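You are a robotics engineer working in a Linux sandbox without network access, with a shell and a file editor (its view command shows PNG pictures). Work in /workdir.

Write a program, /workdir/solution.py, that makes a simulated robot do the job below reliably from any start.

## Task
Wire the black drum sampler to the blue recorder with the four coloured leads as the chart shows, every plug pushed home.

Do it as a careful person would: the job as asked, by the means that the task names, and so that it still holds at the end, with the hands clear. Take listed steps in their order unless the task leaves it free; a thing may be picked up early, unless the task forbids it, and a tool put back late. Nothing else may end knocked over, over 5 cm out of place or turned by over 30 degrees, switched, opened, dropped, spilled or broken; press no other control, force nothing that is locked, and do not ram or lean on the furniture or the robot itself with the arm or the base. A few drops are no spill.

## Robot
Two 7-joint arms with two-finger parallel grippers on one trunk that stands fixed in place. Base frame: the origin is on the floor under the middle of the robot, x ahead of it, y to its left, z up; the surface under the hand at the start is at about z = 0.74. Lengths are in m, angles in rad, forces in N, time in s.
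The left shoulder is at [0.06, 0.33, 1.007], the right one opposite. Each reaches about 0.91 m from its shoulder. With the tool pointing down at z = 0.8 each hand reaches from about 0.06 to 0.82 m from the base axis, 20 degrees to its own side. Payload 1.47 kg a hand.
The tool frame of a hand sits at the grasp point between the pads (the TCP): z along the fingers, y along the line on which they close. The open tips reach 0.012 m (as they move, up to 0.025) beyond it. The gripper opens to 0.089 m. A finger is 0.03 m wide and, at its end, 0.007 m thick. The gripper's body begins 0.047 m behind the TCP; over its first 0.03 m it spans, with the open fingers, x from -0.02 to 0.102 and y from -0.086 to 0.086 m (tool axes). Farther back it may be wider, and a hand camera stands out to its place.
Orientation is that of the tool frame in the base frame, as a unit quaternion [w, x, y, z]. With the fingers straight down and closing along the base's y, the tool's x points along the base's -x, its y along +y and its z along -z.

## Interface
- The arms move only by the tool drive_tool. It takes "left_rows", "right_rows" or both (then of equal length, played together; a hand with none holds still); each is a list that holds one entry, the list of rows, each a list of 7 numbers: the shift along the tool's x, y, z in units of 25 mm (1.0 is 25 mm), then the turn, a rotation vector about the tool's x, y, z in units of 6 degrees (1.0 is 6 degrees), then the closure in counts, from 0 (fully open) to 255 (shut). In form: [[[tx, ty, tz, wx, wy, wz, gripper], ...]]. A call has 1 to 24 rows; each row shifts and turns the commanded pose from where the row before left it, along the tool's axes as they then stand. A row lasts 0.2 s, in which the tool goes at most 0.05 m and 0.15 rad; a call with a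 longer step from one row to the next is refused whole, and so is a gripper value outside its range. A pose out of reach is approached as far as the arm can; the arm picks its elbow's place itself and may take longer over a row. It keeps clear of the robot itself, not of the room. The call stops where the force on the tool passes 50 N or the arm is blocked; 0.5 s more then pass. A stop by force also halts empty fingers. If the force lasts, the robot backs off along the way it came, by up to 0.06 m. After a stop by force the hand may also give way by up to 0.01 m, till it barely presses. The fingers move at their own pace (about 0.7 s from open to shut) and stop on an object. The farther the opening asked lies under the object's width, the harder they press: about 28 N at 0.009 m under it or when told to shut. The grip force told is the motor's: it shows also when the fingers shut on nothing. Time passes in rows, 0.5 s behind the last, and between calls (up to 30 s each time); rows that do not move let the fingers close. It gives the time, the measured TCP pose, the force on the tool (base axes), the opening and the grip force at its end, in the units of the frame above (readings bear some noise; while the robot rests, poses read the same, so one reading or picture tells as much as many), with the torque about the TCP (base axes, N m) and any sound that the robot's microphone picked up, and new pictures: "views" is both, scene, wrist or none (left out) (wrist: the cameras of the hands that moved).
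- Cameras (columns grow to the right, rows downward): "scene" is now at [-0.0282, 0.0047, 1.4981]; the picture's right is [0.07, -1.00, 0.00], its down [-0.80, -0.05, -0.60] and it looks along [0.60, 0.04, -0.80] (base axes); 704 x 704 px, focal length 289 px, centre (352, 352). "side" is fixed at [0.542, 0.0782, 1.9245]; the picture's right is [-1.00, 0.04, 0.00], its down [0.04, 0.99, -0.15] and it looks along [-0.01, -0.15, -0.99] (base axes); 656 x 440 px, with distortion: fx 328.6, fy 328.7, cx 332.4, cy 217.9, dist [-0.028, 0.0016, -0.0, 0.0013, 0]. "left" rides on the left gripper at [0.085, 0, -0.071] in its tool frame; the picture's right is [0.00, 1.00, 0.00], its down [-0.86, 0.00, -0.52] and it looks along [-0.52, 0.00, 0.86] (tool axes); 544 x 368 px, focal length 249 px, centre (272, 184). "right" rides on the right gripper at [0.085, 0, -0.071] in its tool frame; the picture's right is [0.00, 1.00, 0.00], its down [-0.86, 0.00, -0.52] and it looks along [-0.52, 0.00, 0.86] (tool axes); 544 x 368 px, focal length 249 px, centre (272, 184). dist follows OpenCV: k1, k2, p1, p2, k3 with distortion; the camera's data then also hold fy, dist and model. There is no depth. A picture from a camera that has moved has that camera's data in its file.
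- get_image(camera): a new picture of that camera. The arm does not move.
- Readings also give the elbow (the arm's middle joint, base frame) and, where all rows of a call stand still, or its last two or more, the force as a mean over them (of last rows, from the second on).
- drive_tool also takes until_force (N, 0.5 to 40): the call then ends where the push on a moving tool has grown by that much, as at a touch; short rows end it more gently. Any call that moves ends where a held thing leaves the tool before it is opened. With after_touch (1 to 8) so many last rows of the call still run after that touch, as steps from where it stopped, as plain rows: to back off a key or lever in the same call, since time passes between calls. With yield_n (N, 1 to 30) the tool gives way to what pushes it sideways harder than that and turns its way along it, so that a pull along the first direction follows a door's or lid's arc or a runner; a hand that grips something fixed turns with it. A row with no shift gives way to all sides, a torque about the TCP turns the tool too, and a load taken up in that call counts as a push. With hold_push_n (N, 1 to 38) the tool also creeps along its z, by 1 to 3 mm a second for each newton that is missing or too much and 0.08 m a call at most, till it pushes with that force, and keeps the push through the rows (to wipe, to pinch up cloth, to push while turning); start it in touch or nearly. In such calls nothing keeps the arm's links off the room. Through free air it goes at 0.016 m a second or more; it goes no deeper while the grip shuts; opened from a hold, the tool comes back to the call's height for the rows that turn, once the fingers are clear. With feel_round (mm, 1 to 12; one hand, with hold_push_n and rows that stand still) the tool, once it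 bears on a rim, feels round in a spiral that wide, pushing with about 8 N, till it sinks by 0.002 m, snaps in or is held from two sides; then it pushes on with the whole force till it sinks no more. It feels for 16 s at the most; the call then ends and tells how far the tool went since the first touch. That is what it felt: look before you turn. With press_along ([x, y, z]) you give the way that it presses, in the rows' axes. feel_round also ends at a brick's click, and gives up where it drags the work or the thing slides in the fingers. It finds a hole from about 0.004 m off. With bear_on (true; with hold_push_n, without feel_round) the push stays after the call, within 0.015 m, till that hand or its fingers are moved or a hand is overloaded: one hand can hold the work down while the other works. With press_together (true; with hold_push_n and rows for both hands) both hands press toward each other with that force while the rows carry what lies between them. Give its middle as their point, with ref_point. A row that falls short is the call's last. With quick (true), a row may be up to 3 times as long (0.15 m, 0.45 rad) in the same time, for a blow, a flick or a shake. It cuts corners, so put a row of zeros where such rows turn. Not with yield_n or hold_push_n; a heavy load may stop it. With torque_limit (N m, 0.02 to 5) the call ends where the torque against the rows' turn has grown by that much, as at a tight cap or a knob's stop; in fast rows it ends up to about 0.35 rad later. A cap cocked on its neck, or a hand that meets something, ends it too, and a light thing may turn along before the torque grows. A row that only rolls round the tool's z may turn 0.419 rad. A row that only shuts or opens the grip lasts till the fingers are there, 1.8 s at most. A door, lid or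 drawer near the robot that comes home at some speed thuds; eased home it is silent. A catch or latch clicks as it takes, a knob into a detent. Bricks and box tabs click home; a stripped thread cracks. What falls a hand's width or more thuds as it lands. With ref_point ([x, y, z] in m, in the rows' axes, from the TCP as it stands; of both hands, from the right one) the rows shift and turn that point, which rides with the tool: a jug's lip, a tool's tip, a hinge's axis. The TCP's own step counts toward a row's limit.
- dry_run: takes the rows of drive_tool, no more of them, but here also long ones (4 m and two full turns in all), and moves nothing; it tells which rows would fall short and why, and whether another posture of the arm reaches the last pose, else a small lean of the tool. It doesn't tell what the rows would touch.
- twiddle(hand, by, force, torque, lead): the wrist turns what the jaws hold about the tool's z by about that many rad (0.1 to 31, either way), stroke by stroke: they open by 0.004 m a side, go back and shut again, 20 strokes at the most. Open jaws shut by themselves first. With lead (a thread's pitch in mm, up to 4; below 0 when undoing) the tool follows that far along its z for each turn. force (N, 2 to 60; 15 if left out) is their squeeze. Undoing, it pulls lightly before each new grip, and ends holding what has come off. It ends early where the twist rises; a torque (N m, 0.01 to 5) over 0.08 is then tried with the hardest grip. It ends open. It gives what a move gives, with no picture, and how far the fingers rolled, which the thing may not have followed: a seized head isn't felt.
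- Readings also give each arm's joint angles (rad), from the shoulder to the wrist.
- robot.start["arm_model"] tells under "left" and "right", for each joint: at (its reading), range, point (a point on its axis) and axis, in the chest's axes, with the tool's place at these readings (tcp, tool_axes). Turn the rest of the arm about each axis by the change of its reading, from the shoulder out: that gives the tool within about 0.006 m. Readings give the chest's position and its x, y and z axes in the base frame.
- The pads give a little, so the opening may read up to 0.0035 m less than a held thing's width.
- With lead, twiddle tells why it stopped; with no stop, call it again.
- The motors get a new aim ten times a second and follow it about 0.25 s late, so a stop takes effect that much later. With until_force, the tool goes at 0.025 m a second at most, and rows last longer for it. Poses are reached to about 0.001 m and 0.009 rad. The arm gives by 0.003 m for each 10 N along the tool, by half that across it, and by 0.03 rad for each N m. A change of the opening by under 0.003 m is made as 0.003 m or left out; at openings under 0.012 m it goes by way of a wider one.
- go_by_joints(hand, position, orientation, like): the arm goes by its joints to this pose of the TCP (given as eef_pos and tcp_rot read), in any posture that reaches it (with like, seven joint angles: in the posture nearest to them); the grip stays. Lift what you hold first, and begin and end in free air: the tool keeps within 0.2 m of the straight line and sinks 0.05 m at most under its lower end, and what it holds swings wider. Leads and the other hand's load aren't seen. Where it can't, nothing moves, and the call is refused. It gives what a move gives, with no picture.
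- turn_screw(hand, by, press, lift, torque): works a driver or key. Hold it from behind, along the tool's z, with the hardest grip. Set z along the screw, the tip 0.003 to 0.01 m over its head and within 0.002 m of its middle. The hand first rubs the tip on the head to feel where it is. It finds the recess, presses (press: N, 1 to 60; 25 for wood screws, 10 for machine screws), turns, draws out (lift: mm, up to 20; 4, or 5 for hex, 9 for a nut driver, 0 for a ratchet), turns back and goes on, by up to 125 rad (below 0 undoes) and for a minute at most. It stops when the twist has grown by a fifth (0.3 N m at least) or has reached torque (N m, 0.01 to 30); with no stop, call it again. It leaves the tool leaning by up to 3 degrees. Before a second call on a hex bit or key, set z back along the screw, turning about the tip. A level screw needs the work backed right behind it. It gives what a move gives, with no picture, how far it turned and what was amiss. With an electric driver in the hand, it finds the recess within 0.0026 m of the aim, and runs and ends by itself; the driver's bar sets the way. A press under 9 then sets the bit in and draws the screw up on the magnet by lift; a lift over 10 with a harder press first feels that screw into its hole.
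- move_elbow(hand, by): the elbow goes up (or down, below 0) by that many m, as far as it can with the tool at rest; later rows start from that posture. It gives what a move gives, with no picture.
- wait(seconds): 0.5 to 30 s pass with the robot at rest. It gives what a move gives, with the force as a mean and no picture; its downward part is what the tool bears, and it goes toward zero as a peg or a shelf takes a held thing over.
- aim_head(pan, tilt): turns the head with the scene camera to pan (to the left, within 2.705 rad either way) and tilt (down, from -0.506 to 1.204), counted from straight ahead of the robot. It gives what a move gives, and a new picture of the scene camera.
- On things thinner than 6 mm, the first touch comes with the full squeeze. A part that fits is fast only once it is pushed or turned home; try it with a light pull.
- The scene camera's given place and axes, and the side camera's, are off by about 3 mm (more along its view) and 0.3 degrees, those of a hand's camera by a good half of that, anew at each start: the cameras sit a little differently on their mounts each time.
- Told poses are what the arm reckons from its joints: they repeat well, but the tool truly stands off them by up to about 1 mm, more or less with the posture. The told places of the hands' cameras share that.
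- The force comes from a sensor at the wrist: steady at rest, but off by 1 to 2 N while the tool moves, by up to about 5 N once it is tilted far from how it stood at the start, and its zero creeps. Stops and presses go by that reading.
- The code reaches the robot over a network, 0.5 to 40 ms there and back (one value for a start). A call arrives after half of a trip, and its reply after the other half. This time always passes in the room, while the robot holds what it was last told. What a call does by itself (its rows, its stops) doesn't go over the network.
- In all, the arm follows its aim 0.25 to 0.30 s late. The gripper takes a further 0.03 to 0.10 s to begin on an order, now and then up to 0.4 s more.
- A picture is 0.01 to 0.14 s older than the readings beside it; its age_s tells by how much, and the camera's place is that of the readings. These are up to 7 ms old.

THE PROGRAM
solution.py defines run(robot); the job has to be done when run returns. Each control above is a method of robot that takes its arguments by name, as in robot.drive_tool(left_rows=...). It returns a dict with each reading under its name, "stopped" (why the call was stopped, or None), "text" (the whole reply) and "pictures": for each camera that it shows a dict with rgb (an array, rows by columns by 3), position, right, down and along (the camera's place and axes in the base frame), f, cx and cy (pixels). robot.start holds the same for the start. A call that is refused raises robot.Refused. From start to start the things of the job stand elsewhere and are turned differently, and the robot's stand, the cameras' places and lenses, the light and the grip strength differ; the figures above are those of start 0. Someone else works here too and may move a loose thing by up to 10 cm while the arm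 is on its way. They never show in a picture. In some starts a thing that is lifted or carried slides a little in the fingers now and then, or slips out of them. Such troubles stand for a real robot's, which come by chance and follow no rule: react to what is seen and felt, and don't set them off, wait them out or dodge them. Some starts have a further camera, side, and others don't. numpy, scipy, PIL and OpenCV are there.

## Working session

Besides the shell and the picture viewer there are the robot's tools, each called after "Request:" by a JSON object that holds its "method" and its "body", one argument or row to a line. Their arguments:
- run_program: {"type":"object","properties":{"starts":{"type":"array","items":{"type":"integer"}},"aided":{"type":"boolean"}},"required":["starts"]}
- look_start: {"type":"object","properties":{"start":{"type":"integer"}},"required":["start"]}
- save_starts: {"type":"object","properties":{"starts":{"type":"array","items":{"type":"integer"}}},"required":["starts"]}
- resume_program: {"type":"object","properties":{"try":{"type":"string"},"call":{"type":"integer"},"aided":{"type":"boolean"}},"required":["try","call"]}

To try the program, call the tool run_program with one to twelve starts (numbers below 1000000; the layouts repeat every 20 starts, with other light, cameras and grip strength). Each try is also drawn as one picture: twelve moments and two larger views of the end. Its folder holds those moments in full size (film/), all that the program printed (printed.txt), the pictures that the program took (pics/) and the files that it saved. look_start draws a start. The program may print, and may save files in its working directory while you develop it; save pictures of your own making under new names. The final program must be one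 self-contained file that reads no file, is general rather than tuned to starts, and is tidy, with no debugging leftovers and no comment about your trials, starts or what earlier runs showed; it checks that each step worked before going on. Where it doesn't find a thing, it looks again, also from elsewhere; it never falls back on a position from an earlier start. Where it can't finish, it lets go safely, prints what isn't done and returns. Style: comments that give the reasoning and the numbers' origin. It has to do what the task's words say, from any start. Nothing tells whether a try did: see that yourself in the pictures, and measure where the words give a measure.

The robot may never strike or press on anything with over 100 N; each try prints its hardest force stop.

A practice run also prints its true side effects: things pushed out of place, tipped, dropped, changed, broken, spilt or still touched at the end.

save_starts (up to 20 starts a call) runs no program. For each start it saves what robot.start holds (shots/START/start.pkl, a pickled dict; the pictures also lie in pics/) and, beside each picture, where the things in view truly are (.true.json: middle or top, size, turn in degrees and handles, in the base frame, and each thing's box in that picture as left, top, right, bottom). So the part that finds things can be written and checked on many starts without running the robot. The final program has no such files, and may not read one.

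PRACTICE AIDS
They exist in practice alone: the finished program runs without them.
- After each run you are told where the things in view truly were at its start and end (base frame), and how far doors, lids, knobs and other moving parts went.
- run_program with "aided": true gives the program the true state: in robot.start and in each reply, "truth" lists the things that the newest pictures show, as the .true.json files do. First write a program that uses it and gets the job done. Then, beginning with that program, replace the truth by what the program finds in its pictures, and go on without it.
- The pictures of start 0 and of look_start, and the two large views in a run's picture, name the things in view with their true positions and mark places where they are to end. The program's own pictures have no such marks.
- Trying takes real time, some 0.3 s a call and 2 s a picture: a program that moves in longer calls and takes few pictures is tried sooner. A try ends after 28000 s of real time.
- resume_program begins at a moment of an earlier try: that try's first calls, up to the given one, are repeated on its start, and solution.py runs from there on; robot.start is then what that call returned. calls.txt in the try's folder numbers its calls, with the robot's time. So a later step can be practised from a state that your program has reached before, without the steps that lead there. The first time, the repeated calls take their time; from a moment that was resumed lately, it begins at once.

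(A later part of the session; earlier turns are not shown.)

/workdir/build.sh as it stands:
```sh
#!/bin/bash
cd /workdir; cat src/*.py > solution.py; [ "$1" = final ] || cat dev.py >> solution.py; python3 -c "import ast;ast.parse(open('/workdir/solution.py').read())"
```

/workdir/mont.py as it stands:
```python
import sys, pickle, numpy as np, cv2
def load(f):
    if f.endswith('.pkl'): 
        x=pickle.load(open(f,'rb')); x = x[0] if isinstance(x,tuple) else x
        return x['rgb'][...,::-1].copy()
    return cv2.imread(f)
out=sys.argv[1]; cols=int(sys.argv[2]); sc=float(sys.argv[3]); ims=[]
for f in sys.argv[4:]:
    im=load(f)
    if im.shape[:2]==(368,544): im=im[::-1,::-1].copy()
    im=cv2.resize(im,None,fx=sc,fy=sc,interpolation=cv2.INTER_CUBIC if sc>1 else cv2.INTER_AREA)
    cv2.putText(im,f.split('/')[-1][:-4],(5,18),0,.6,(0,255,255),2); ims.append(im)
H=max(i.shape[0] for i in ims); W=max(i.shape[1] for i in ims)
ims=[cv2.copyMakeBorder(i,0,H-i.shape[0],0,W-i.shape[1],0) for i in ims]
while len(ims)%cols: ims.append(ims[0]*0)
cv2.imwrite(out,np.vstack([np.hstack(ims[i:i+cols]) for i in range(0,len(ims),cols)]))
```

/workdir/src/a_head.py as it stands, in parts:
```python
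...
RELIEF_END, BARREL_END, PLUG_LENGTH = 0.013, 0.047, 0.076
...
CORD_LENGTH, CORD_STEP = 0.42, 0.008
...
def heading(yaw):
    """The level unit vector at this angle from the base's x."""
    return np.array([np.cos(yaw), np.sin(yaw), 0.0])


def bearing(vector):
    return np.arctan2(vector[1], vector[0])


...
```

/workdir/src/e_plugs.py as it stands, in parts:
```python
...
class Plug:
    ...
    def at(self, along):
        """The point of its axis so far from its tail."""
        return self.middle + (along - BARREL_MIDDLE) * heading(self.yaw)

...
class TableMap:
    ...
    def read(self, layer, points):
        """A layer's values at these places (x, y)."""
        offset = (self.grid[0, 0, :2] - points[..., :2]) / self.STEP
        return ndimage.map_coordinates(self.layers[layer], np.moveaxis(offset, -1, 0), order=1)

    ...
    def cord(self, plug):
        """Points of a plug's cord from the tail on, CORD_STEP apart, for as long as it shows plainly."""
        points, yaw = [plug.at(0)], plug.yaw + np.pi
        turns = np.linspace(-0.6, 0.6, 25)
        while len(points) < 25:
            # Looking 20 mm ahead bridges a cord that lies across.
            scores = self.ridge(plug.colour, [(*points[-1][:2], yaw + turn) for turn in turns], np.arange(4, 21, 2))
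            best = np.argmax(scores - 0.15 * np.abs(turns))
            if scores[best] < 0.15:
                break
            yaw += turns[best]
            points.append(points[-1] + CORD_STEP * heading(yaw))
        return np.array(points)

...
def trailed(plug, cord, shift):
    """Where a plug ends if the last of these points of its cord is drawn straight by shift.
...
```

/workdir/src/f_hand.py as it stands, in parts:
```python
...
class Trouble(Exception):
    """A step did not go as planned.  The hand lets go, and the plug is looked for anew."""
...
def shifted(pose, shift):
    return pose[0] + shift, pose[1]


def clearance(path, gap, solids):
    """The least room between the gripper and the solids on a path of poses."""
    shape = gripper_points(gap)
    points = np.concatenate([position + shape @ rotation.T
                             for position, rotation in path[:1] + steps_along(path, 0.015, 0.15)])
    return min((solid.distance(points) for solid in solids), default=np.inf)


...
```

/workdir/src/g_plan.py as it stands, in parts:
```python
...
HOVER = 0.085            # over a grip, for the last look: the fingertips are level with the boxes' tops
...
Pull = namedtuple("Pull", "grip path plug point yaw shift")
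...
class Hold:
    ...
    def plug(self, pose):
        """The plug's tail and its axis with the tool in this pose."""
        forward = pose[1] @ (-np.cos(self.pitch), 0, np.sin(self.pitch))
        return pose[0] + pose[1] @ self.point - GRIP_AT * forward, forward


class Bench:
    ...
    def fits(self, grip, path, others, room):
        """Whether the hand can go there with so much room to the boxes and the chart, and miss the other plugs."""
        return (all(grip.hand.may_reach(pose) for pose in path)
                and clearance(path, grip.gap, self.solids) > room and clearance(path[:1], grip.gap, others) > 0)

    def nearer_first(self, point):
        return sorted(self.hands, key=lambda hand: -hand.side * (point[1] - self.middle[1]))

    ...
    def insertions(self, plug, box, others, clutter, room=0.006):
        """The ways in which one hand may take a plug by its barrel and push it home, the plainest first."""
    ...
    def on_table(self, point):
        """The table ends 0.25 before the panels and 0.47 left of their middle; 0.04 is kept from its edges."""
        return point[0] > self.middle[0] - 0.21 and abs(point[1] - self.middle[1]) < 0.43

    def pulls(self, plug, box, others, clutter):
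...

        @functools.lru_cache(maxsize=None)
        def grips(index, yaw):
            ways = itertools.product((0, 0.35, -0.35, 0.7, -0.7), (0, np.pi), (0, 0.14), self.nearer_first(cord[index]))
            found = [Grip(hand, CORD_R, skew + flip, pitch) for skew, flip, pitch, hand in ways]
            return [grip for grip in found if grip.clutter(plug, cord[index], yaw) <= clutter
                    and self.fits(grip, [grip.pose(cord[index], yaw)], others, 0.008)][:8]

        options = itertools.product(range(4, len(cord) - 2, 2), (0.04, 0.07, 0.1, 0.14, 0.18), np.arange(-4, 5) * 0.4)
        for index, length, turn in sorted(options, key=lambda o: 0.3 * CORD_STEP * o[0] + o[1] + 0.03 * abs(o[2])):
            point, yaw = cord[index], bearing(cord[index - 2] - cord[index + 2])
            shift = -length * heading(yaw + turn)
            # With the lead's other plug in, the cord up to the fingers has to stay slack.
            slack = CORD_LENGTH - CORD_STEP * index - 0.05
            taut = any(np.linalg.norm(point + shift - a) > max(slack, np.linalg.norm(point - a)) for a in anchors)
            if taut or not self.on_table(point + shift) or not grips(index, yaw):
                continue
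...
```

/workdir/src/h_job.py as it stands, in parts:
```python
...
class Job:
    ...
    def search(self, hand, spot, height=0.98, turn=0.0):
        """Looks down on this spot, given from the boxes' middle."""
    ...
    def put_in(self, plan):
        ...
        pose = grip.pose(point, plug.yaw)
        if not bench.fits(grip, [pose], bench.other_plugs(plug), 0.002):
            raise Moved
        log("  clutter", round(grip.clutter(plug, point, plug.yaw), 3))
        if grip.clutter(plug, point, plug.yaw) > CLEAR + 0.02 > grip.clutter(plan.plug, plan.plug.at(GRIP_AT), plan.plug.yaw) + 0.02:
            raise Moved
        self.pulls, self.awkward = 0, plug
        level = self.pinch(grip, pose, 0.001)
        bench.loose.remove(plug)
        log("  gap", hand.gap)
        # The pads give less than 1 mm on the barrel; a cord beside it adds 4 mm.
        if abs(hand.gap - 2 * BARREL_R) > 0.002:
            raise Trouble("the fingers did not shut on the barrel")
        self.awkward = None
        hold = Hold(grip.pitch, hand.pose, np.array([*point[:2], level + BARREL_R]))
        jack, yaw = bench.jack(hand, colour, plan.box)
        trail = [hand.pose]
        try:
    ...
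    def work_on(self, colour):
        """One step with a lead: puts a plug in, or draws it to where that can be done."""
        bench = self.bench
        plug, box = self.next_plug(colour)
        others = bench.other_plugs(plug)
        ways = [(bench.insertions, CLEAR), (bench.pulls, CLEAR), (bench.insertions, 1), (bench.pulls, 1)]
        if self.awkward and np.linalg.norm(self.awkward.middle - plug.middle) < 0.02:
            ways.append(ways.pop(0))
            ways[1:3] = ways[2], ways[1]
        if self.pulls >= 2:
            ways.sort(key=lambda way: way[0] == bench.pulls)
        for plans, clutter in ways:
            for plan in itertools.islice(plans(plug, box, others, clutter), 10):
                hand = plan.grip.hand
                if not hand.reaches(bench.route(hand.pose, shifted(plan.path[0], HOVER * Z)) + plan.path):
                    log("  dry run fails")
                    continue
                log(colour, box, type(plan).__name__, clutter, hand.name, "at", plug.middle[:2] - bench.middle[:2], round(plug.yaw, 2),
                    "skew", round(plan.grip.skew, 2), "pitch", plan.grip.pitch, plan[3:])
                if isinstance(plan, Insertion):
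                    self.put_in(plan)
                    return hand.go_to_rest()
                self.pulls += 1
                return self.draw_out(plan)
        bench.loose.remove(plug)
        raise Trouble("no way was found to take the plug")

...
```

View /workdir/tmp/m.png

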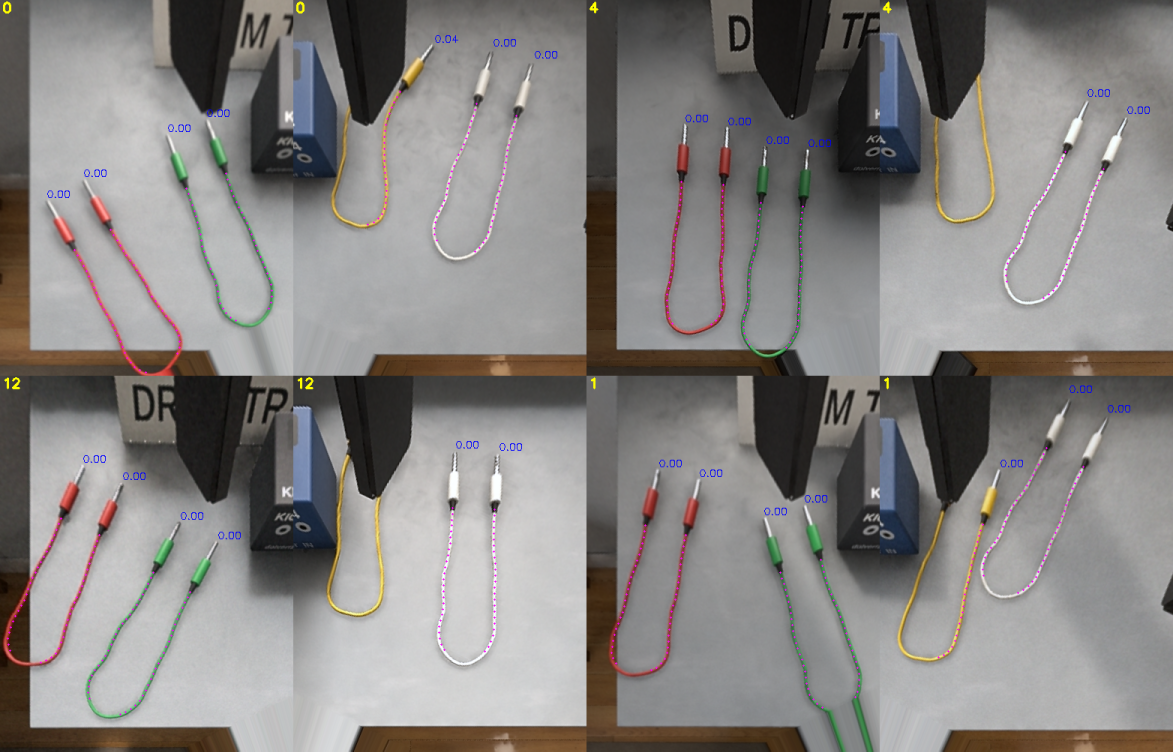

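```bash
cd /workdir && python3 - <<'E'
f='src/g_plan.py'; s=open(f).read()
a=s.index("        options = itertools.product(range(4")
s=s[:a]+'''        def pull(index, yaw, shift):
            for grip in grips(index, yaw):
                pose = grip.pose(cord[index], yaw)
                path = [pose, shifted(pose, shift), shifted(pose, shift + HOVER * Z)]
                if self.fits(grip, path, [], 0.006) and clearance(path, grip.gap, plugged) > 0:
                    yield Pull(grip, path, plug, cord[index], yaw, shift)
                    break

        plugged, halfway = self.plugged(), []
        open_spot = self.middle + (-0.08, 0.3 * np.sign(plug.middle[1] - self.middle[1]), 0)
        options = itertools.product(range(4, len(cord) - 2, 2), (0.04, 0.07, 0.1, 0.14, 0.18), np.arange(-4, 5) * 0.4)
        for index, length, turn in sorted(options, key=lambda o: 0.3 * CORD_STEP * o[0] + o[1] + 0.03 * abs(o[2])):
            point, yaw = cord[index], bearing(cord[index - 2] - cord[index + 2])
            shift = -length * heading(yaw + turn)
            # With the lead's other plug in, the cord up to the fingers has to stay slack.
            slack = CORD_LENGTH - CORD_STEP * index - 0.05
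            taut = any(np.linalg.norm(point + shift - a) > max(slack, np.linalg.norm(point - a)) for a in anchors)
            if taut or not self.on_table(point + shift) or not grips(index, yaw):
                continue
            drawn = trailed(plug, cord[:index + 1], shift)
            if not (self.on_table(drawn.at(0)) and self.on_table(drawn.at(BARREL_END))):
                continue
            # The cord is stiffer than that guess, so the plug's new place needs room to spare.
            if any(self.insertions(drawn, box, others, clutter, 0.025)):
                yield from pull(index, yaw, shift)
            elif np.linalg.norm(drawn.middle - plug.middle) > 0.03:
                halfway.append((np.linalg.norm(drawn.middle - open_spot) + 0.05 * abs(drawn.yaw), index, yaw, shift))
        # Where one pull won't do, the first brings the plug as near as it can to the open table.
        for _, *option in sorted(halfway, key=lambda option: option[0]):
            yield from pull(*option)


'''
open(f,'w').write(s)
f='src/e_plugs.py'; s=open(f).read()
s=s.replace("while len(points) < 25:","while len(points) < 32:")
open(f,'w').write(s)
f='src/h_job.py'; s=open(f).read()
s=s.replace('''        bench.loose.remove(plug)
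        raise Trouble("no way''','''        # Fingers or a box may have hidden its cord: another look, each time from another side.
        bench.loose.remove(plug)
        self.last_seen[colour] = plug.middle
        self.search(bench.nearer_first(plug.middle)[0], plug.at(-0.02)[:2] - bench.middle[:2], 0.95,
                    0.6 * (int(self.setbacks[colour]) % 3))
        raise Trouble("no way''')
s=s.replace('''                self.pulls += 1
''','''                self.pulls += 1
                self.setbacks[colour] += 0.4
''')
open(f,'w').write(s)
E
python3 t_plan.py | grep -E '^(0|4|12) '; ./build.sh
```

```text
0 5.2s r r Y[c d11 [-12  -7] sk0.3] Y[ None] g G[ d3 [-6 -3] sk-0.3] w w
4 5.2s r r y Y[ d16 [-18  -2] sk0.0] g g(0,0.14,0) w w
12 0.8s r(0.2,0.14,0) r(0,0,-0.25) y(0.2,0.28,0) Y[ d14 [-18  -3] sk0.7] g g(0,0,-0.5) w(0,0.14,0) w(0,0.14,0.25)
```

Request:
{"method": "run_program", "body": {
  "starts": [0,8,12],
  "aided": true
}}

```text
start 0: the program ran to its end; ended at 755 s after 499 calls; force stops 0; side effects: none; picture: runs/014_start0/film.png
truly, at the start (base frame, m): red lead middle [0.407, 0.349, 0.743]; red plug middle [0.52, 0.443, 0.747], turned -61.0 degrees; red plug middle [0.547, 0.395, 0.747], turned -61.0 degrees; yellow lead middle [0.619, -0.226, 0.743]; yellow plug middle [0.767, -0.251, 0.747], turned -125.0 degrees; yellow plug middle [0.735, -0.296, 0.747], turned -125.0 degrees; green lead middle [0.478, 0.213, 0.743]; green plug middle [0.604, 0.289, 0.747], turned -70.0 degrees; green plug middle [0.624, 0.237, 0.747], turned -70.0 degrees; white lead middle [0.573, -0.373, 0.743]; white plug middle [0.72, -0.386, 0.747], turned -106.0 degrees; white plug middle [0.705, -0.44, 0.747], turned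 -106.0 degrees; wiring chart middle [0.822, 0.107, 0.873], turned -92.0 degrees
truly, at the end (base frame, m): red lead middle [0.493, 0.014, 0.772]; red plug middle [0.583, 0.165, 0.785], turned -89.0 degrees; red plug middle [0.583, -0.124, 0.785], turned -91.0 degrees; yellow lead middle [0.475, -0.011, 0.747]; yellow plug middle [0.506, -0.157, 0.747], turned 170.0 degrees; yellow plug middle [0.583, -0.045, 0.785], turned -90.0 degrees; green lead middle [0.535, -0.06, 0.767]; green plug middle [0.583, 0.085, 0.785], turned -90.0 degrees; green plug middle [0.583, -0.165, 0.785], turned -90.0 degrees; white lead middle [0.499, 0.034, 0.767]; white plug middle [0.583, 0.045, 0.785], turned -90.0 degrees; white plug middle [0.583, -0.085, 0.785], turned -91.0 degrees; black pickup middle [0.466, -0.66, 0.755], turned -90.0 degrees; gold pickup middle [0.466, -0.75, 0.755], turned -90.0 degrees; pickup ring middle [0.576, -0.66, 0.744], turned -90.0 degrees; pickup ring middle [0.576, -0.75, 0.744], turned -90.0 degrees
green lead: the cord no longer lies where it was seen
yellow lead: no way was found to take the plug
yellow lead: no way was found to take the plug
yellow lead: the fingers did not come down on the bare table
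yellow lead: the fingers did not come down on the bare table
yellow lead: the fingers did not come down on the bare table
yellow lead: the fingers did not come down on the bare table
yellow lead: the fingers did not come down on the bare table
Not done: the yellow lead is not in the sampler.

start 8: the program ran to its end; ended at 789 s after 491 calls; force stops 0; side effects: none; picture: runs/014_start8/film.png
truly, at the start (base frame, m): red lead middle [0.302, 0.339, 0.742]; red plug middle [0.446, 0.37, 0.747], turned -89.0 degrees; red plug middle [0.447, 0.315, 0.747], turned -89.0 degrees; yellow lead middle [0.547, -0.321, 0.743]; yellow plug middle [0.643, -0.209, 0.747], turned -52.0 degrees; yellow plug middle [0.678, -0.253, 0.747], turned -52.0 degrees; green lead middle [0.415, 0.359, 0.744]; green plug middle [0.557, 0.385, 0.747], turned -87.0 degrees; green plug middle [0.56, 0.329, 0.747], turned -87.0 degrees; white lead middle [0.378, -0.402, 0.743]; white plug middle [0.48, -0.295, 0.747], turned -55.0 degrees; white plug middle [0.512, -0.341, 0.747], turned -54.0 degrees; wiring chart middle [0.734, 0.188, 0.873], turned -90.0 degrees
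truly, at the end (base frame, m): red lead middle [0.401, 0.065, 0.778]; red plug middle [0.483, -0.075, 0.785], turned 89.0 degrees; red plug middle [0.483, 0.215, 0.785], turned 91.0 degrees; yellow lead middle [0.372, 0.067, 0.764]; yellow plug middle [0.483, 0.175, 0.785], turned 91.0 degrees; yellow plug middle [0.483, 0.005, 0.785], turned -90.0 degrees; green lead middle [0.391, -0.004, 0.761]; green plug middle [0.483, 0.135, 0.785], turned -90.0 degrees; green plug middle [0.483, -0.115, 0.785], turned -90.0 degrees; white lead middle [0.334, 0.054, 0.744]; white plug middle [0.343, -0.097, 0.747], turned -179.0 degrees; white plug middle [0.327, -0.08, 0.747], turned -171.0 degrees; black pickup middle [0.366, -0.61, 0.755], turned -90.0 degrees; pickup ring middle [0.476, -0.61, 0.744], turned -90.0 degrees; gold pickup middle [0.366, -0.7, 0.755], turned -90.0 degrees; pickup ring middle [0.476, -0.7, 0.744], turned -90.0 degrees
green lead: the fingers did not shut on the barrel
white lead: the fingers did not come down on the bare table
white lead: the fingers did not come down on the bare table
white lead: the fingers did not come down on the bare table
white lead: the fingers did not come down on the bare table
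white lead: the fingers did not come down on the bare table
white lead: the fingers did not come down on the bare table
white lead: the fingers did not come down on the bare table
Not done: the white lead is not in the sampler.
Not done: the white lead is not in the recorder.

start 12: the program ran to its end; ended at 730 s after 461 calls; force stops 0; side effects: none; picture: runs/014_start12/film.png
truly, at the start (base frame, m): red lead middle [0.623, 0.512, 0.742]; red plug middle [0.767, 0.479, 0.747], turned -114.0 degrees; red plug middle [0.744, 0.427, 0.747], turned -114.0 degrees; yellow lead middle [0.695, -0.168, 0.743]; yellow plug middle [0.845, -0.173, 0.747], turned -115.0 degrees; yellow plug middle [0.822, -0.223, 0.747], turned -115.0 degrees; green lead middle [0.553, 0.396, 0.743]; green plug middle [0.693, 0.353, 0.747], turned -118.0 degrees; green plug middle [0.667, 0.303, 0.747], turned -118.0 degrees; white lead middle [0.631, -0.317, 0.743]; white plug middle [0.777, -0.296, 0.747], turned -93.0 degrees; white plug middle [0.774, -0.352, 0.747], turned -93.0 degrees; gold pickup middle [0.566, -0.7, 0.755], turned -90.0 degrees; black pickup middle [0.566, -0.61, 0.755], turned -90.0 degrees; pickup ring middle [0.676, -0.7, 0.744], turned -90.0 degrees; pickup ring middle [0.676, -0.61, 0.744], turned -90.0 degrees
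truly, at the end (base frame, m): red lead middle [0.608, 0.061, 0.778]; red plug middle [0.683, 0.215, 0.785], turned -90.0 degrees; red plug middle [0.683, -0.075, 0.785], turned -91.0 degrees; yellow lead middle [0.575, 0.095, 0.772]; yellow plug middle [0.683, 0.175, 0.785], turned -90.0 degrees; yellow plug middle [0.683, 0.005, 0.785], turned -90.0 degrees; green lead middle [0.612, -0.004, 0.765]; green plug middle [0.683, 0.135, 0.785], turned -90.0 degrees; green plug middle [0.683, -0.115, 0.785], turned -90.0 degrees; white lead middle [0.581, 0.063, 0.769]; white plug middle [0.683, 0.095, 0.785], turned -90.0 degrees; white plug middle [0.683, -0.035, 0.785], turned -90.0 degrees; black pickup middle [0.566, -0.61, 0.755], turned -90.0 degrees; gold pickup middle [0.566, -0.7, 0.755], turned -90.0 degrees; pickup ring middle [0.676, -0.61, 0.744], turned -90.0 degrees; pickup ring middle [0.676, -0.7, 0.744], turned -90.0 degrees
yellow lead: no way was found to take the plug
yellow lead: the fingers did not come down on the bare table
yellow lead: the fingers did not come down on the bare table
yellow lead: the fingers did not come down on the bare table
```

```bash
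cd /workdir; grep -v "push \|  ready true\|heard" runs/014_start0/log.txt | cut -c1-230
```

```text
  47.6 #39 green sampler Insertion 0.045 left at [0.006 0.286] 0.33 skew 0 pitch 0 ('sampler', 0.0)
  55.5 #43   seen-true along 2.6 across 0.3 z 0.0 yaw -1.7 tilt 90 score 0.96
  55.5 #43   clutter 0.0
  62.5 #47   felt table at 0.4 True
  64.4 #49   gap 0.0141
  85.9 #56   aim [-0.8  0.6  1.3] [0.  0.5 0.5]
  85.9 #56   correction -1.0
  99.8 #69   pushed True 31.2
 102.9 #73   stands out -0.0010536914276383681 True
 102.9 #73    home true [0.583, 0.085, 0.785] true-model [ -2.3  -2.1 -36.9] yaw 0.0 tilt 90 gap 0.0243
 107.7 #76 green recorder Pull 0.045 left at [0.027 0.234] 0.31 skew -0.35 pitch 0 (array([0.56 , 0.215, 0.747]), np.float64(0.39679699832379745), array([-0.065, -0.027, -0.   ]))
 113.3 #79 TROUBLE green the cord no longer lies where it was seen
 118.3 #83 green recorder Insertion 0.045 left at [-0.082  0.177] 0.97 skew 0 pitch 0 ('recorder', -0.25)
 121.9 #85   seen-true along 2.0 across 0.6 z 0.0 yaw -3.8 tilt 90 score 0.92
 121.9 #85   clutter 0.0
 131.0 #92   felt table at 0.1 True
 132.7 #94   gap 0.0141
 156.1 #101   aim [-0.4  0.4  1.5] [0.  0.4 0.7]
 156.1 #101   correction -1.0
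 170.3 #114   pushed True 31.8
 173.5 #118   stands out -0.002263579953713648 True
 173.5 #118    home true [0.583, -0.165, 0.785] true-model [ -3.5  -9.5 -33.2] yaw -1.0 tilt 90 gap 0.0243
 285.6 #190 yellow recorder Insertion 0.045 right at [ 0.133 -0.292] -0.62 skew 0.2 pitch 0 ('recorder', 0.0)
 287.8 #192   seen-true along -3.3 across -3.0 z 0.0 yaw -0.3 tilt 90 score 0.97
 287.8 #192   clutter 0.0
 296.1 #198   felt table at -0.6 True
 297.8 #200   gap 0.0141
 325.7 #207   aim [-0.9 -1.4 -2.4] [-0.  -0.   0.2]
 325.7 #207   correction 2.1
 340.4 #221   pushed True 31.1
 343.5 #225   stands out -0.0021694198956893826 True
 343.5 #225    home true [0.583, -0.045, 0.785] true-model [  2.9  -0.4 -33.8] yaw 0.0 tilt 89 gap 0.0243
 353.1 #231 TROUBLE yellow no way was found to take the plug
 361.8 #237 TROUBLE yellow no way was found to take the plug
 367.1 #241 yellow sampler Pull 0.045 right at [-0.054 -0.203] -1.21 skew 0 pitch 0 (array([ 0.502, -0.133,  0.747]), np.float64(-0.9326224480395031), array([-0.042,  0.056, -0.   ]))
 382.6 #250   felt table at 0.2 True
 384.4 #252   cord gap 0.0042
 388.5 #254   pulled False 0.0042
 395.2 #261 yellow sampler Insertion 0.045 right at [-0.088 -0.151] -1.63 skew 0 pitch 0 ('sampler', 0.0)
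 399.8 #263   seen-true along -1.9 across -1.9 z 0.0 yaw 1.7 tilt 90 score 0.94
 399.8 #263   clutter 0.077
 399.8 #263   moved
 399.8 #264 yellow sampler Pull 0.045 right at [-0.087 -0.148] -1.61 skew 0 pitch 0 (array([ 0.462, -0.048,  0.747]), np.float64(0.1261561216404934), array([-0.04 , -0.005, -0.   ]))
 412.8 #272   felt table at 4.6 True
 412.8 #272 TROUBLE yellow the fingers did not come down on the bare table
 418.5 #276 white recorder Insertion 0.045 right at [ 0.108 -0.445] -0.31 skew 0 pitch 0 ('recorder', 0.0)
 422.4 #279   seen-true along -2.7 across -1.2 z 0.0 yaw 1.1 tilt 90 score 0.90
 422.4 #279   clutter 0.0
 429.6 #283   felt table at 0.0 True
 431.4 #285   gap 0.0137
 464.1 #294   aim [-3.2 -1.6 -1.5] [-0.  -0.   0.2]
 464.1 #294   correction 1.2
 476.3 #305   pushed True 32.1
 479.4 #309   stands out -0.0020061483092861307 True
 479.4 #309    home true [0.583, -0.085, 0.785] true-model [  1.8   0.1 -35.1] yaw 0.0 tilt 90 gap 0.0243
 483.6 #312 white sampler Insertion 0.045 right at [ 0.119 -0.385] -0.24 skew 0 pitch 0 ('sampler', 0.0)
 487.8 #315   moved
 492.2 #322 white sampler Insertion 0.045 right at [-0.108 -0.221] -1.06 skew 0 pitch 0 ('sampler', 0.0)
 495.7 #324   seen-true along -1.4 across -0.8 z 0.0 yaw 2.9 tilt 90 score 0.75
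 495.7 #324   clutter 0.0
 503.5 #329   felt table at 0.2 True
 505.2 #331   gap 0.0141
 525.2 #339   aim [-4.2 -0.8 -1.4] [ 0.   0.3 -0.5]
 525.2 #339   correction 1.2
 538.6 #351   pushed True 33.2
 541.8 #355   stands out -0.0014588445829915656 True
 541.8 #355    home true [0.583, 0.045, 0.785] true-model [  0.2  -0.3 -34.5] yaw 0.0 tilt 89 gap 0.0243
 546.8 #358 red sampler Insertion 0.045 left at [-0.078  0.44 ] 0.51 skew 0 pitch 0 ('sampler', 0.0)
 550.0 #360   seen-true along 2.2 across 0.7 z 0.0 yaw -3.2 tilt 90 score 0.87
 550.0 #360   clutter 0.0
 559.0 #367   felt table at 0.5 True
 561.0 #369   gap 0.0141
 581.9 #376   aim [-0.8  1.   1.5] [0.  0.8 0.2]
 581.9 #376   correction -1.1
 595.3 #388   pushed True 31.4
 598.4 #392   stands out -0.0016331791233737299 True
 598.4 #392    home true [0.583, 0.165, 0.785] true-model [ -4.    0.2 -35.9] yaw 0.0 tilt 89 gap 0.0243
 603.0 #395 red recorder Insertion 0.045 left at [-0.05   0.391] 0.45 skew 0 pitch 0 ('recorder', 0.0)
 607.4 #398   moved
 607.4 #399 red recorder Insertion 0.045 left at [-0.113  0.334] 1.16 skew 0 pitch 0 ('recorder', 0.0)
 610.3 #401   seen-true along 2.3 across 0.9 z 0.0 yaw -3.3 tilt 90 score 0.89
 610.3 #401   clutter 0.0
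 619.3 #408   felt table at 0.3 True
 621.4 #410   gap 0.0141
 650.3 #419   aim [-0.2  0.8  1.3] [0.  0.2 0.8]
 650.3 #419   correction -1.0
 662.7 #430   pushed True 32.7
 665.9 #434   stands out -0.002890957076967491 True
 665.9 #434    home true [0.583, -0.125, 0.785] true-model [ -3.4   0.1 -34.2] yaw 0.0 tilt 90 gap 0.0243
 671.0 #437 yellow sampler Insertion 0.045 right at [-0.088 -0.148] -1.6 skew 0 pitch 0 ('sampler', 0.0)
 675.7 #440   seen-true along -1.1 across -2.5 z 0.0 yaw 1.5 tilt 90 score 0.86
 675.7 #440   clutter 0.106
 675.7 #440   moved
 675.7 #441 yellow sampler Insertion 1 right at [-0.086 -0.149] -1.72 skew 0 pitch 0 ('sampler', 0.0)
 677.7 #443   seen-true along -1.2 across -1.9 z 0.0 yaw 1.3 tilt 90 score 0.74
 677.7 #443   moved
 677.7 #444 yellow sampler Insertion 1 right at [-0.086 -0.149] -1.72 skew -0.2 pitch 0 ('sampler', 0.0)
 679.8 #446   seen-true along -1.3 across -1.2 z 0.0 yaw 1.3 tilt 90 score 0.66
 679.8 #446   clutter 0.214
 685.3 #451   felt table at 16.5 True
 685.3 #451 TROUBLE yellow the fingers did not come down on the bare table
 691.7 #455 yellow sampler Pull 0.045 right at [-0.085 -0.149] -1.72 skew 0 pitch 0 (array([ 0.507, -0.039,  0.747]), np.float64(-0.8751393443662805), array([-0.089,  0.046, -0.   ]))
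 702.6 #461   felt table at 10.8 True
 702.6 #461 TROUBLE yellow the fingers did not come down on the bare table
 713.9 #469 yellow sampler Pull 1 right at [-0.088 -0.151] -1.74 skew 0 pitch 0 (array([ 0.508, -0.089,  0.747]), np.float64(-1.4520551500083239), array([-0.005,  0.04 , -0.   ]))
 724.9 #477   felt table at 17.7 True
 724.9 #477 TROUBLE yellow the fingers did not come down on the bare table
 736.2 #486 yellow sampler Insertion 1 right at [-0.088 -0.151] -1.74 skew 0 pitch 0 ('sampler', 0.0)
 740.8 #488   seen-true along -1.4 across -2.0 z 0.0 yaw 0.9 tilt 90 score 0.86
 740.8 #488   moved
 740.8 #489 yellow sampler Insertion 1 right at [-0.086 -0.148] -1.73 skew -0.2 pitch 0 ('sampler', 0.0)
 743.1 #491   seen-true along -1.2 across -1.2 z 0.0 yaw 0.9 tilt 90 score 0.67
 743.1 #491   clutter 0.239
 747.8 #495   felt table at 19.1 True
 747.8 #495 TROUBLE yellow the fingers did not come down on the bare table
 755.1 #498 END
```

View /workdir/runs/014_start0/film.png

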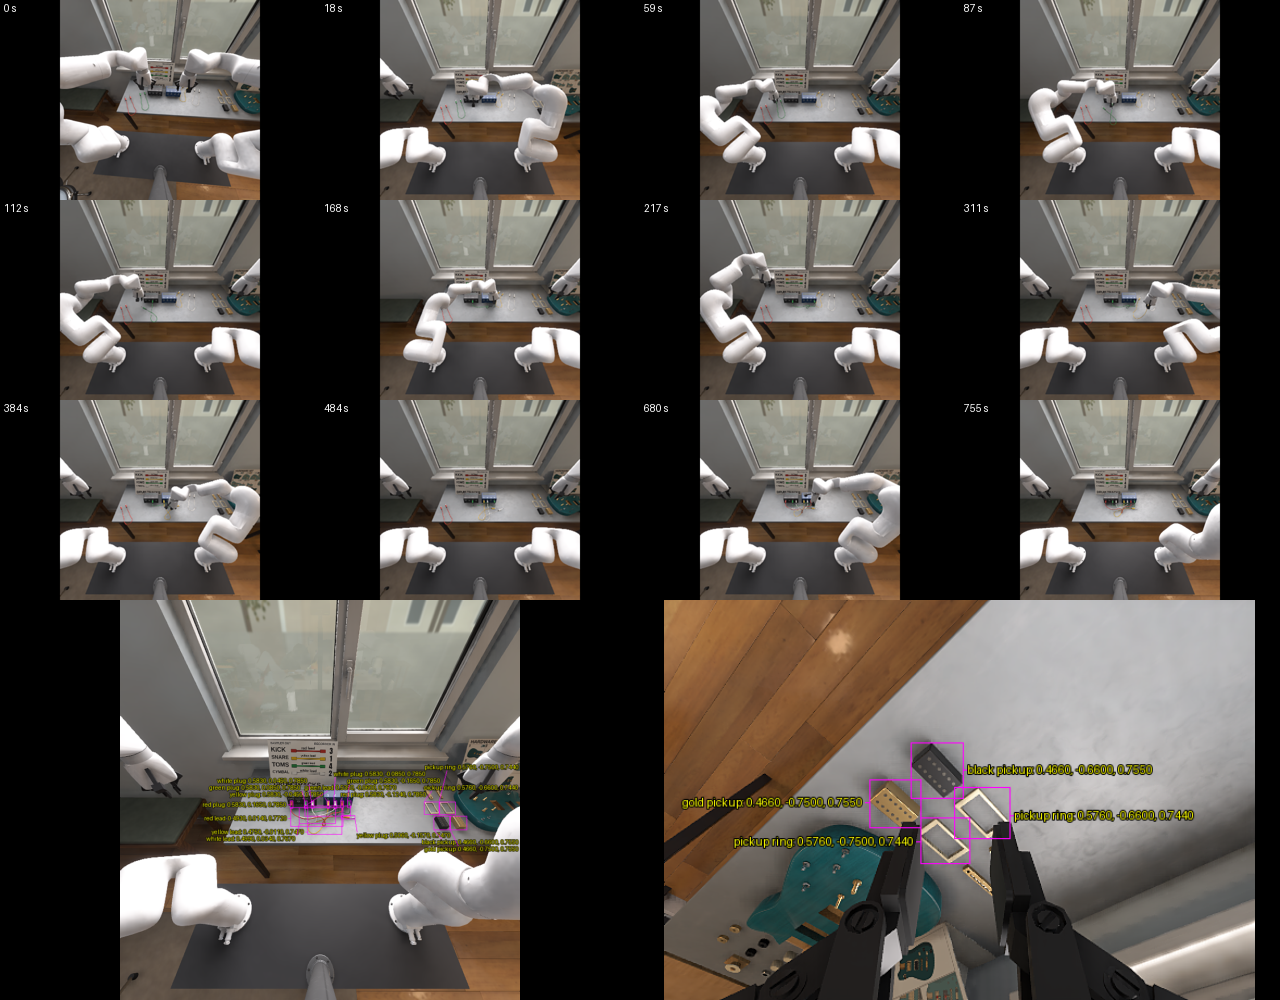

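```bash
cd /workdir && for s in 8 12; do echo == $s; grep -E "Insertion|Pull|TROUBLE|moved|felt table at [1-9]|STOP|dry|FEEL|pushed F|gap 0.01[0-25-9]" runs/014_start$s/log.txt | sed -e 's/np.float64//; s/array//g; s/Insertion/Ins/; s/TROUBLE.*/TROUBLE/' | cut -c1-170; done; ls runs/014_start0/pics | grep png | tr '\n' ' '
```

```text
== 8
  46.8 #39 green sampler Ins 0.045 left at [0.056 0.334] 0.05 skew 0 pitch 0 ('sampler', 0.0)
 110.4 #76 green recorder Ins 0.045 left at [0.06  0.279] 0.01 skew 0 pitch 0 ('recorder', 0.0)
 115.0 #79   moved
 115.0 #80 green recorder Ins 0.045 left at [-0.012  0.275] 0.16 skew 0.4 pitch 0 ('recorder', 0.0)
 131.4 #88 TROUBLE
 140.1 #96 green recorder Pull 0.045 left at [0.04  0.496] 1.28 skew 0 pitch 0 (([0.516, 0.488, 0.747]), (1.2511239188578531), ([-0.031, -0.095, -0.   ]))
 165.9 #113 green recorder Ins 0.045 left at [-0.01  0.46] 1.79 skew 0 pitch 0 ('recorder', 0.0)
 340.5 #212 yellow recorder Ins 0.045 right at [ 0.177 -0.308] 0.49 skew 0 pitch 0 ('recorder', 0.0)
 406.5 #245 yellow sampler Ins 0.045 right at [ 0.142 -0.266] 0.64 skew 0 pitch 0 ('sampler', 0.0)
 412.8 #248   moved
 412.8 #249 yellow sampler Ins 0.045 right at [ 0.108 -0.264] -0.07 skew 0 pitch 0 ('sampler', 0.0)
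 484.7 #288 red sampler Ins 0.045 left at [-0.129  0.311] 1.46 skew 0 pitch 0 ('sampler', 0.0)
 527.3 #317 red recorder Ins 0.045 left at [-0.082  0.292] 1.32 skew 0 pitch 0 ('recorder', 0.0)
 591.4 #354 white recorder Ins 0.045 right at [ 0.011 -0.4  ] 0.57 skew -0.2 pitch 0 ('recorder', 0.0)
 595.4 #357   moved
 602.6 #367    > dry_run left hand would fall short: row 2, 3, 4, 5 (row 2: the arm would meet the other arm; short by 0.026 m and 0.035 rad; another posture of the arm r
 602.6 #367   dry run fails
 602.6 #368 white recorder Pull 1 right at [-0.15 -0.14] -1.41 skew 0 pitch 0 (([ 0.341, -0.011,  0.747]), (-1.686677256398037), ([ 0.008,  0.07 , -0.   ]))
 615.3 #375   felt table at 5.5 True
 615.3 #375 TROUBLE
 627.3 #384    > dry_run left hand would fall short: row 2, 3, 4, 5, 6 (row 2: the arm would meet the other arm; short by 0.027 m and 0.035 rad; another posture of the ar
 627.3 #384   dry run fails
 627.3 #385 white recorder Pull 1 right at [-0.15 -0.14] -1.4 skew 0 pitch 0 (([ 0.342, -0.011,  0.747]), (-1.6976871219149754), ([ 0.009,  0.069, -0.   ]))
 639.5 #391   felt table at 5.1 True
 639.5 #391 TROUBLE
 658.6 #405 white recorder Pull 1 left at [-0.147 -0.141] -1.41 skew 3.14 pitch 0.14 (([ 0.343, -0.029,  0.747]), (-1.6050061174921217), ([-0.014,  0.037, -0.   ]))
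 672.2 #414   felt table at 3.0 True
 672.2 #414 TROUBLE
 682.8 #422    > dry_run left hand would fall short: row 2, 3, 4, 5 (row 2: the arm would meet the other arm; short by 0.026 m and 0.035 rad; another posture of the arm r
 682.8 #422   dry run fails
 682.8 #423 white recorder Pull 1 right at [-0.15 -0.14] -1.41 skew 0 pitch 0 (([ 0.342, -0.011,  0.747]), (-1.720910336285236), ([ 0.01 ,  0.069, -0.   ]))
 696.5 #430   felt table at 5.2 True
 696.5 #430 TROUBLE
 707.6 #438    > dry_run left hand would fall short: row 2, 3, 4, 5 (row 2: the arm would meet the other arm; short by 0.024 m and 0.035 rad; another posture of the arm r
 707.6 #438   dry run fails
 707.6 #439 white recorder Pull 1 right at [-0.15  -0.139] -1.44 skew 0 pitch 0 (([ 0.342, -0.011,  0.747]), (-1.7627847785507393), ([ 0.013,  0.069, -0.   ]))
 722.9 #448   felt table at 5.2 True
 722.9 #448 TROUBLE
 742.3 #462 white recorder Pull 1 left at [-0.147 -0.141] -1.44 skew 3.14 pitch 0.14 (([ 0.344, -0.029,  0.747]), (-1.6138749226555074), ([ 0.003,  0.07 , -0.   ]))
 757.6 #471   felt table at 2.8 True
 757.6 #471 TROUBLE
 768.5 #479    > dry_run left hand would fall short: row 2, 3, 4, 5 (row 2: the arm would meet the other arm; short by 0.024 m and 0.035 rad; another posture of the arm r
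 768.5 #479   dry run fails
 768.5 #480 white recorder Pull 1 right at [-0.15 -0.14] -1.47 skew 0 pitch 0 (([ 0.344, -0.011,  0.747]), (-1.7421108011361883), ([ 0.012,  0.069, -0.   ]))
 782.7 #488   felt table at 5.2 True
 782.7 #488 TROUBLE
== 12
  51.1 #39 green sampler Ins 0.045 left at [-0.005  0.307] -0.47 skew 0 pitch 0 ('sampler', 0.0)
 109.7 #74 green recorder Ins 0.045 left at [-0.031  0.256] -0.49 skew 0 pitch 0 ('recorder', -0.5)
 114.6 #77   moved
 114.6 #78 green recorder Ins 0.045 left at [-0.091  0.242] 1.0 skew 0 pitch 0 ('recorder', -0.5)
 204.8 #131 yellow recorder Ins 0.045 right at [ 0.132 -0.276] -0.24 skew 0 pitch 0.28 ('recorder', 0.0)
 208.3 #133   moved
 208.3 #134 yellow recorder Ins 0.045 right at [ 0.124 -0.274] -0.41 skew 0.2 pitch 0.28 ('recorder', 0.0)
 271.6 #171 TROUBLE
 277.2 #175 yellow sampler Pull 0.045 right at [-0.058 -0.199] -1.14 skew 0 pitch 0 (([ 0.595, -0.08 ,  0.747]), (-0.9150186770083591), ([-0.043,  0.055, -0.   ]))
 287.7 #181   felt table at 7.6 True
 287.7 #181 TROUBLE
 299.5 #190 yellow sampler Pull 0.045 right at [-0.058 -0.2  ] -1.18 skew 0 pitch 0 (([ 0.596, -0.08 ,  0.747]), (-0.8794137234356068), ([-0.045,  0.054, -0.   ]))
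 313.0 #199   felt table at 5.3 True
 313.0 #199 TROUBLE
 319.8 #204 white recorder Ins 0.045 right at [ 0.081 -0.408] -0.09 skew 0 pitch 0.14 ('recorder', 0.0)
 389.5 #245 white sampler Ins 0.045 right at [ 0.081 -0.348] -0.01 skew 0 pitch 0.14 ('sampler', 0.25)
 394.9 #248   moved
 397.5 #252 white sampler Ins 0.045 right at [-0.101 -0.253] -1.01 skew 0 pitch 0 ('sampler', 0.5)
 498.3 #316    > dry_run left hand would fall short: row 2, 3, 4, 5 (row 2: joint 7 at its end (1 is at the shoulder); short by 0.017 m and 0.017 rad; another posture of 
 498.3 #316   dry run fails
 498.3 #317 red sampler Ins 0.045 left at [0.069 0.433] -0.38 skew 0.2 pitch 0.28 ('sampler', 0.0)
 557.6 #351    > dry_run left hand would fall short: row 2, 3 (row 2: joint 7 at its end (1 is at the shoulder); short by 0.008 m and 0.017 rad; another posture of the ar
 557.6 #351   dry run fails
 557.6 #352 red recorder Ins 0.045 left at [0.046 0.379] -0.41 skew 0.2 pitch 0.14 ('recorder', 0.0)
 561.9 #355   moved
 564.2 #359 red recorder Ins 0.045 left at [-0.116  0.335] 1.16 skew 0 pitch 0 ('recorder', -0.25)
 624.2 #392 yellow sampler Pull 0.045 right at [-0.062 -0.197] -1.24 skew 0 pitch 0 (([ 0.604, -0.089,  0.747]), (-0.9775885441664603), ([-0.039,  0.007, -0.   ]))
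 635.8 #398   felt table at 5.4 True
 635.8 #398 TROUBLE
 648.9 #407 yellow sampler Pull 0.045 right at [-0.062 -0.197] -1.23 skew 0 pitch 0 (([ 0.594, -0.077,  0.747]), (-0.9268692102768329), ([-0.042,  0.056, -0.   ]))
 672.6 #424 yellow sampler Ins 0.045 right at [-0.1   -0.147] -1.35 skew 0 pitch 0.14 ('sampler', 0.5)
000_left.png 000_right.png 000_scene.png 000_side.png 007_scene.png 010_right.png 014_right.png 020_left.png 023_left.png 026_left.png 031_left.png 034_left.png 042_right.png 045_right.png 051_left.png 068_left.png 088_left.png 096_left.png 103_left.png 122_left.png 141_left.png 148_left.png 154_right.png 159_left.png 165_right.png 171_left.png 176_right.png 182_left.png 187_right.png 193_left.png 198_right.png 204_left.png 209_right.png 215_left.png 220_right.png 223_right.png 240_right.png 259_right.png 266_right.png 272_right.png 279_right.png 297_right.png 300_right.png 304_right.png 317_right.png 334_right.png 349_right.png 356_right.png 359_right.png 362_right.png 365_right.png 381_right.png 398_right.png 403_left.png 420_left.png 437_left.png 443_left.png 446_left.png 465_left.png 480_left.png 486_right.png 489_right.png 493_right.png 505_right.png 515_right.png 519_right.png 533_right.png 536_right.png 539_right.png 
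```

```bash
cd /workdir/runs/014_start0/pics && python3 ../../../mont.py /workdir/tmp/m.png 3 1 096_left.png 223_right.png 266_right.png 272_right.png 300_right.png 304_right.png 365_right.png 443_left.png 486_right.png
```

```text
(no output)
```

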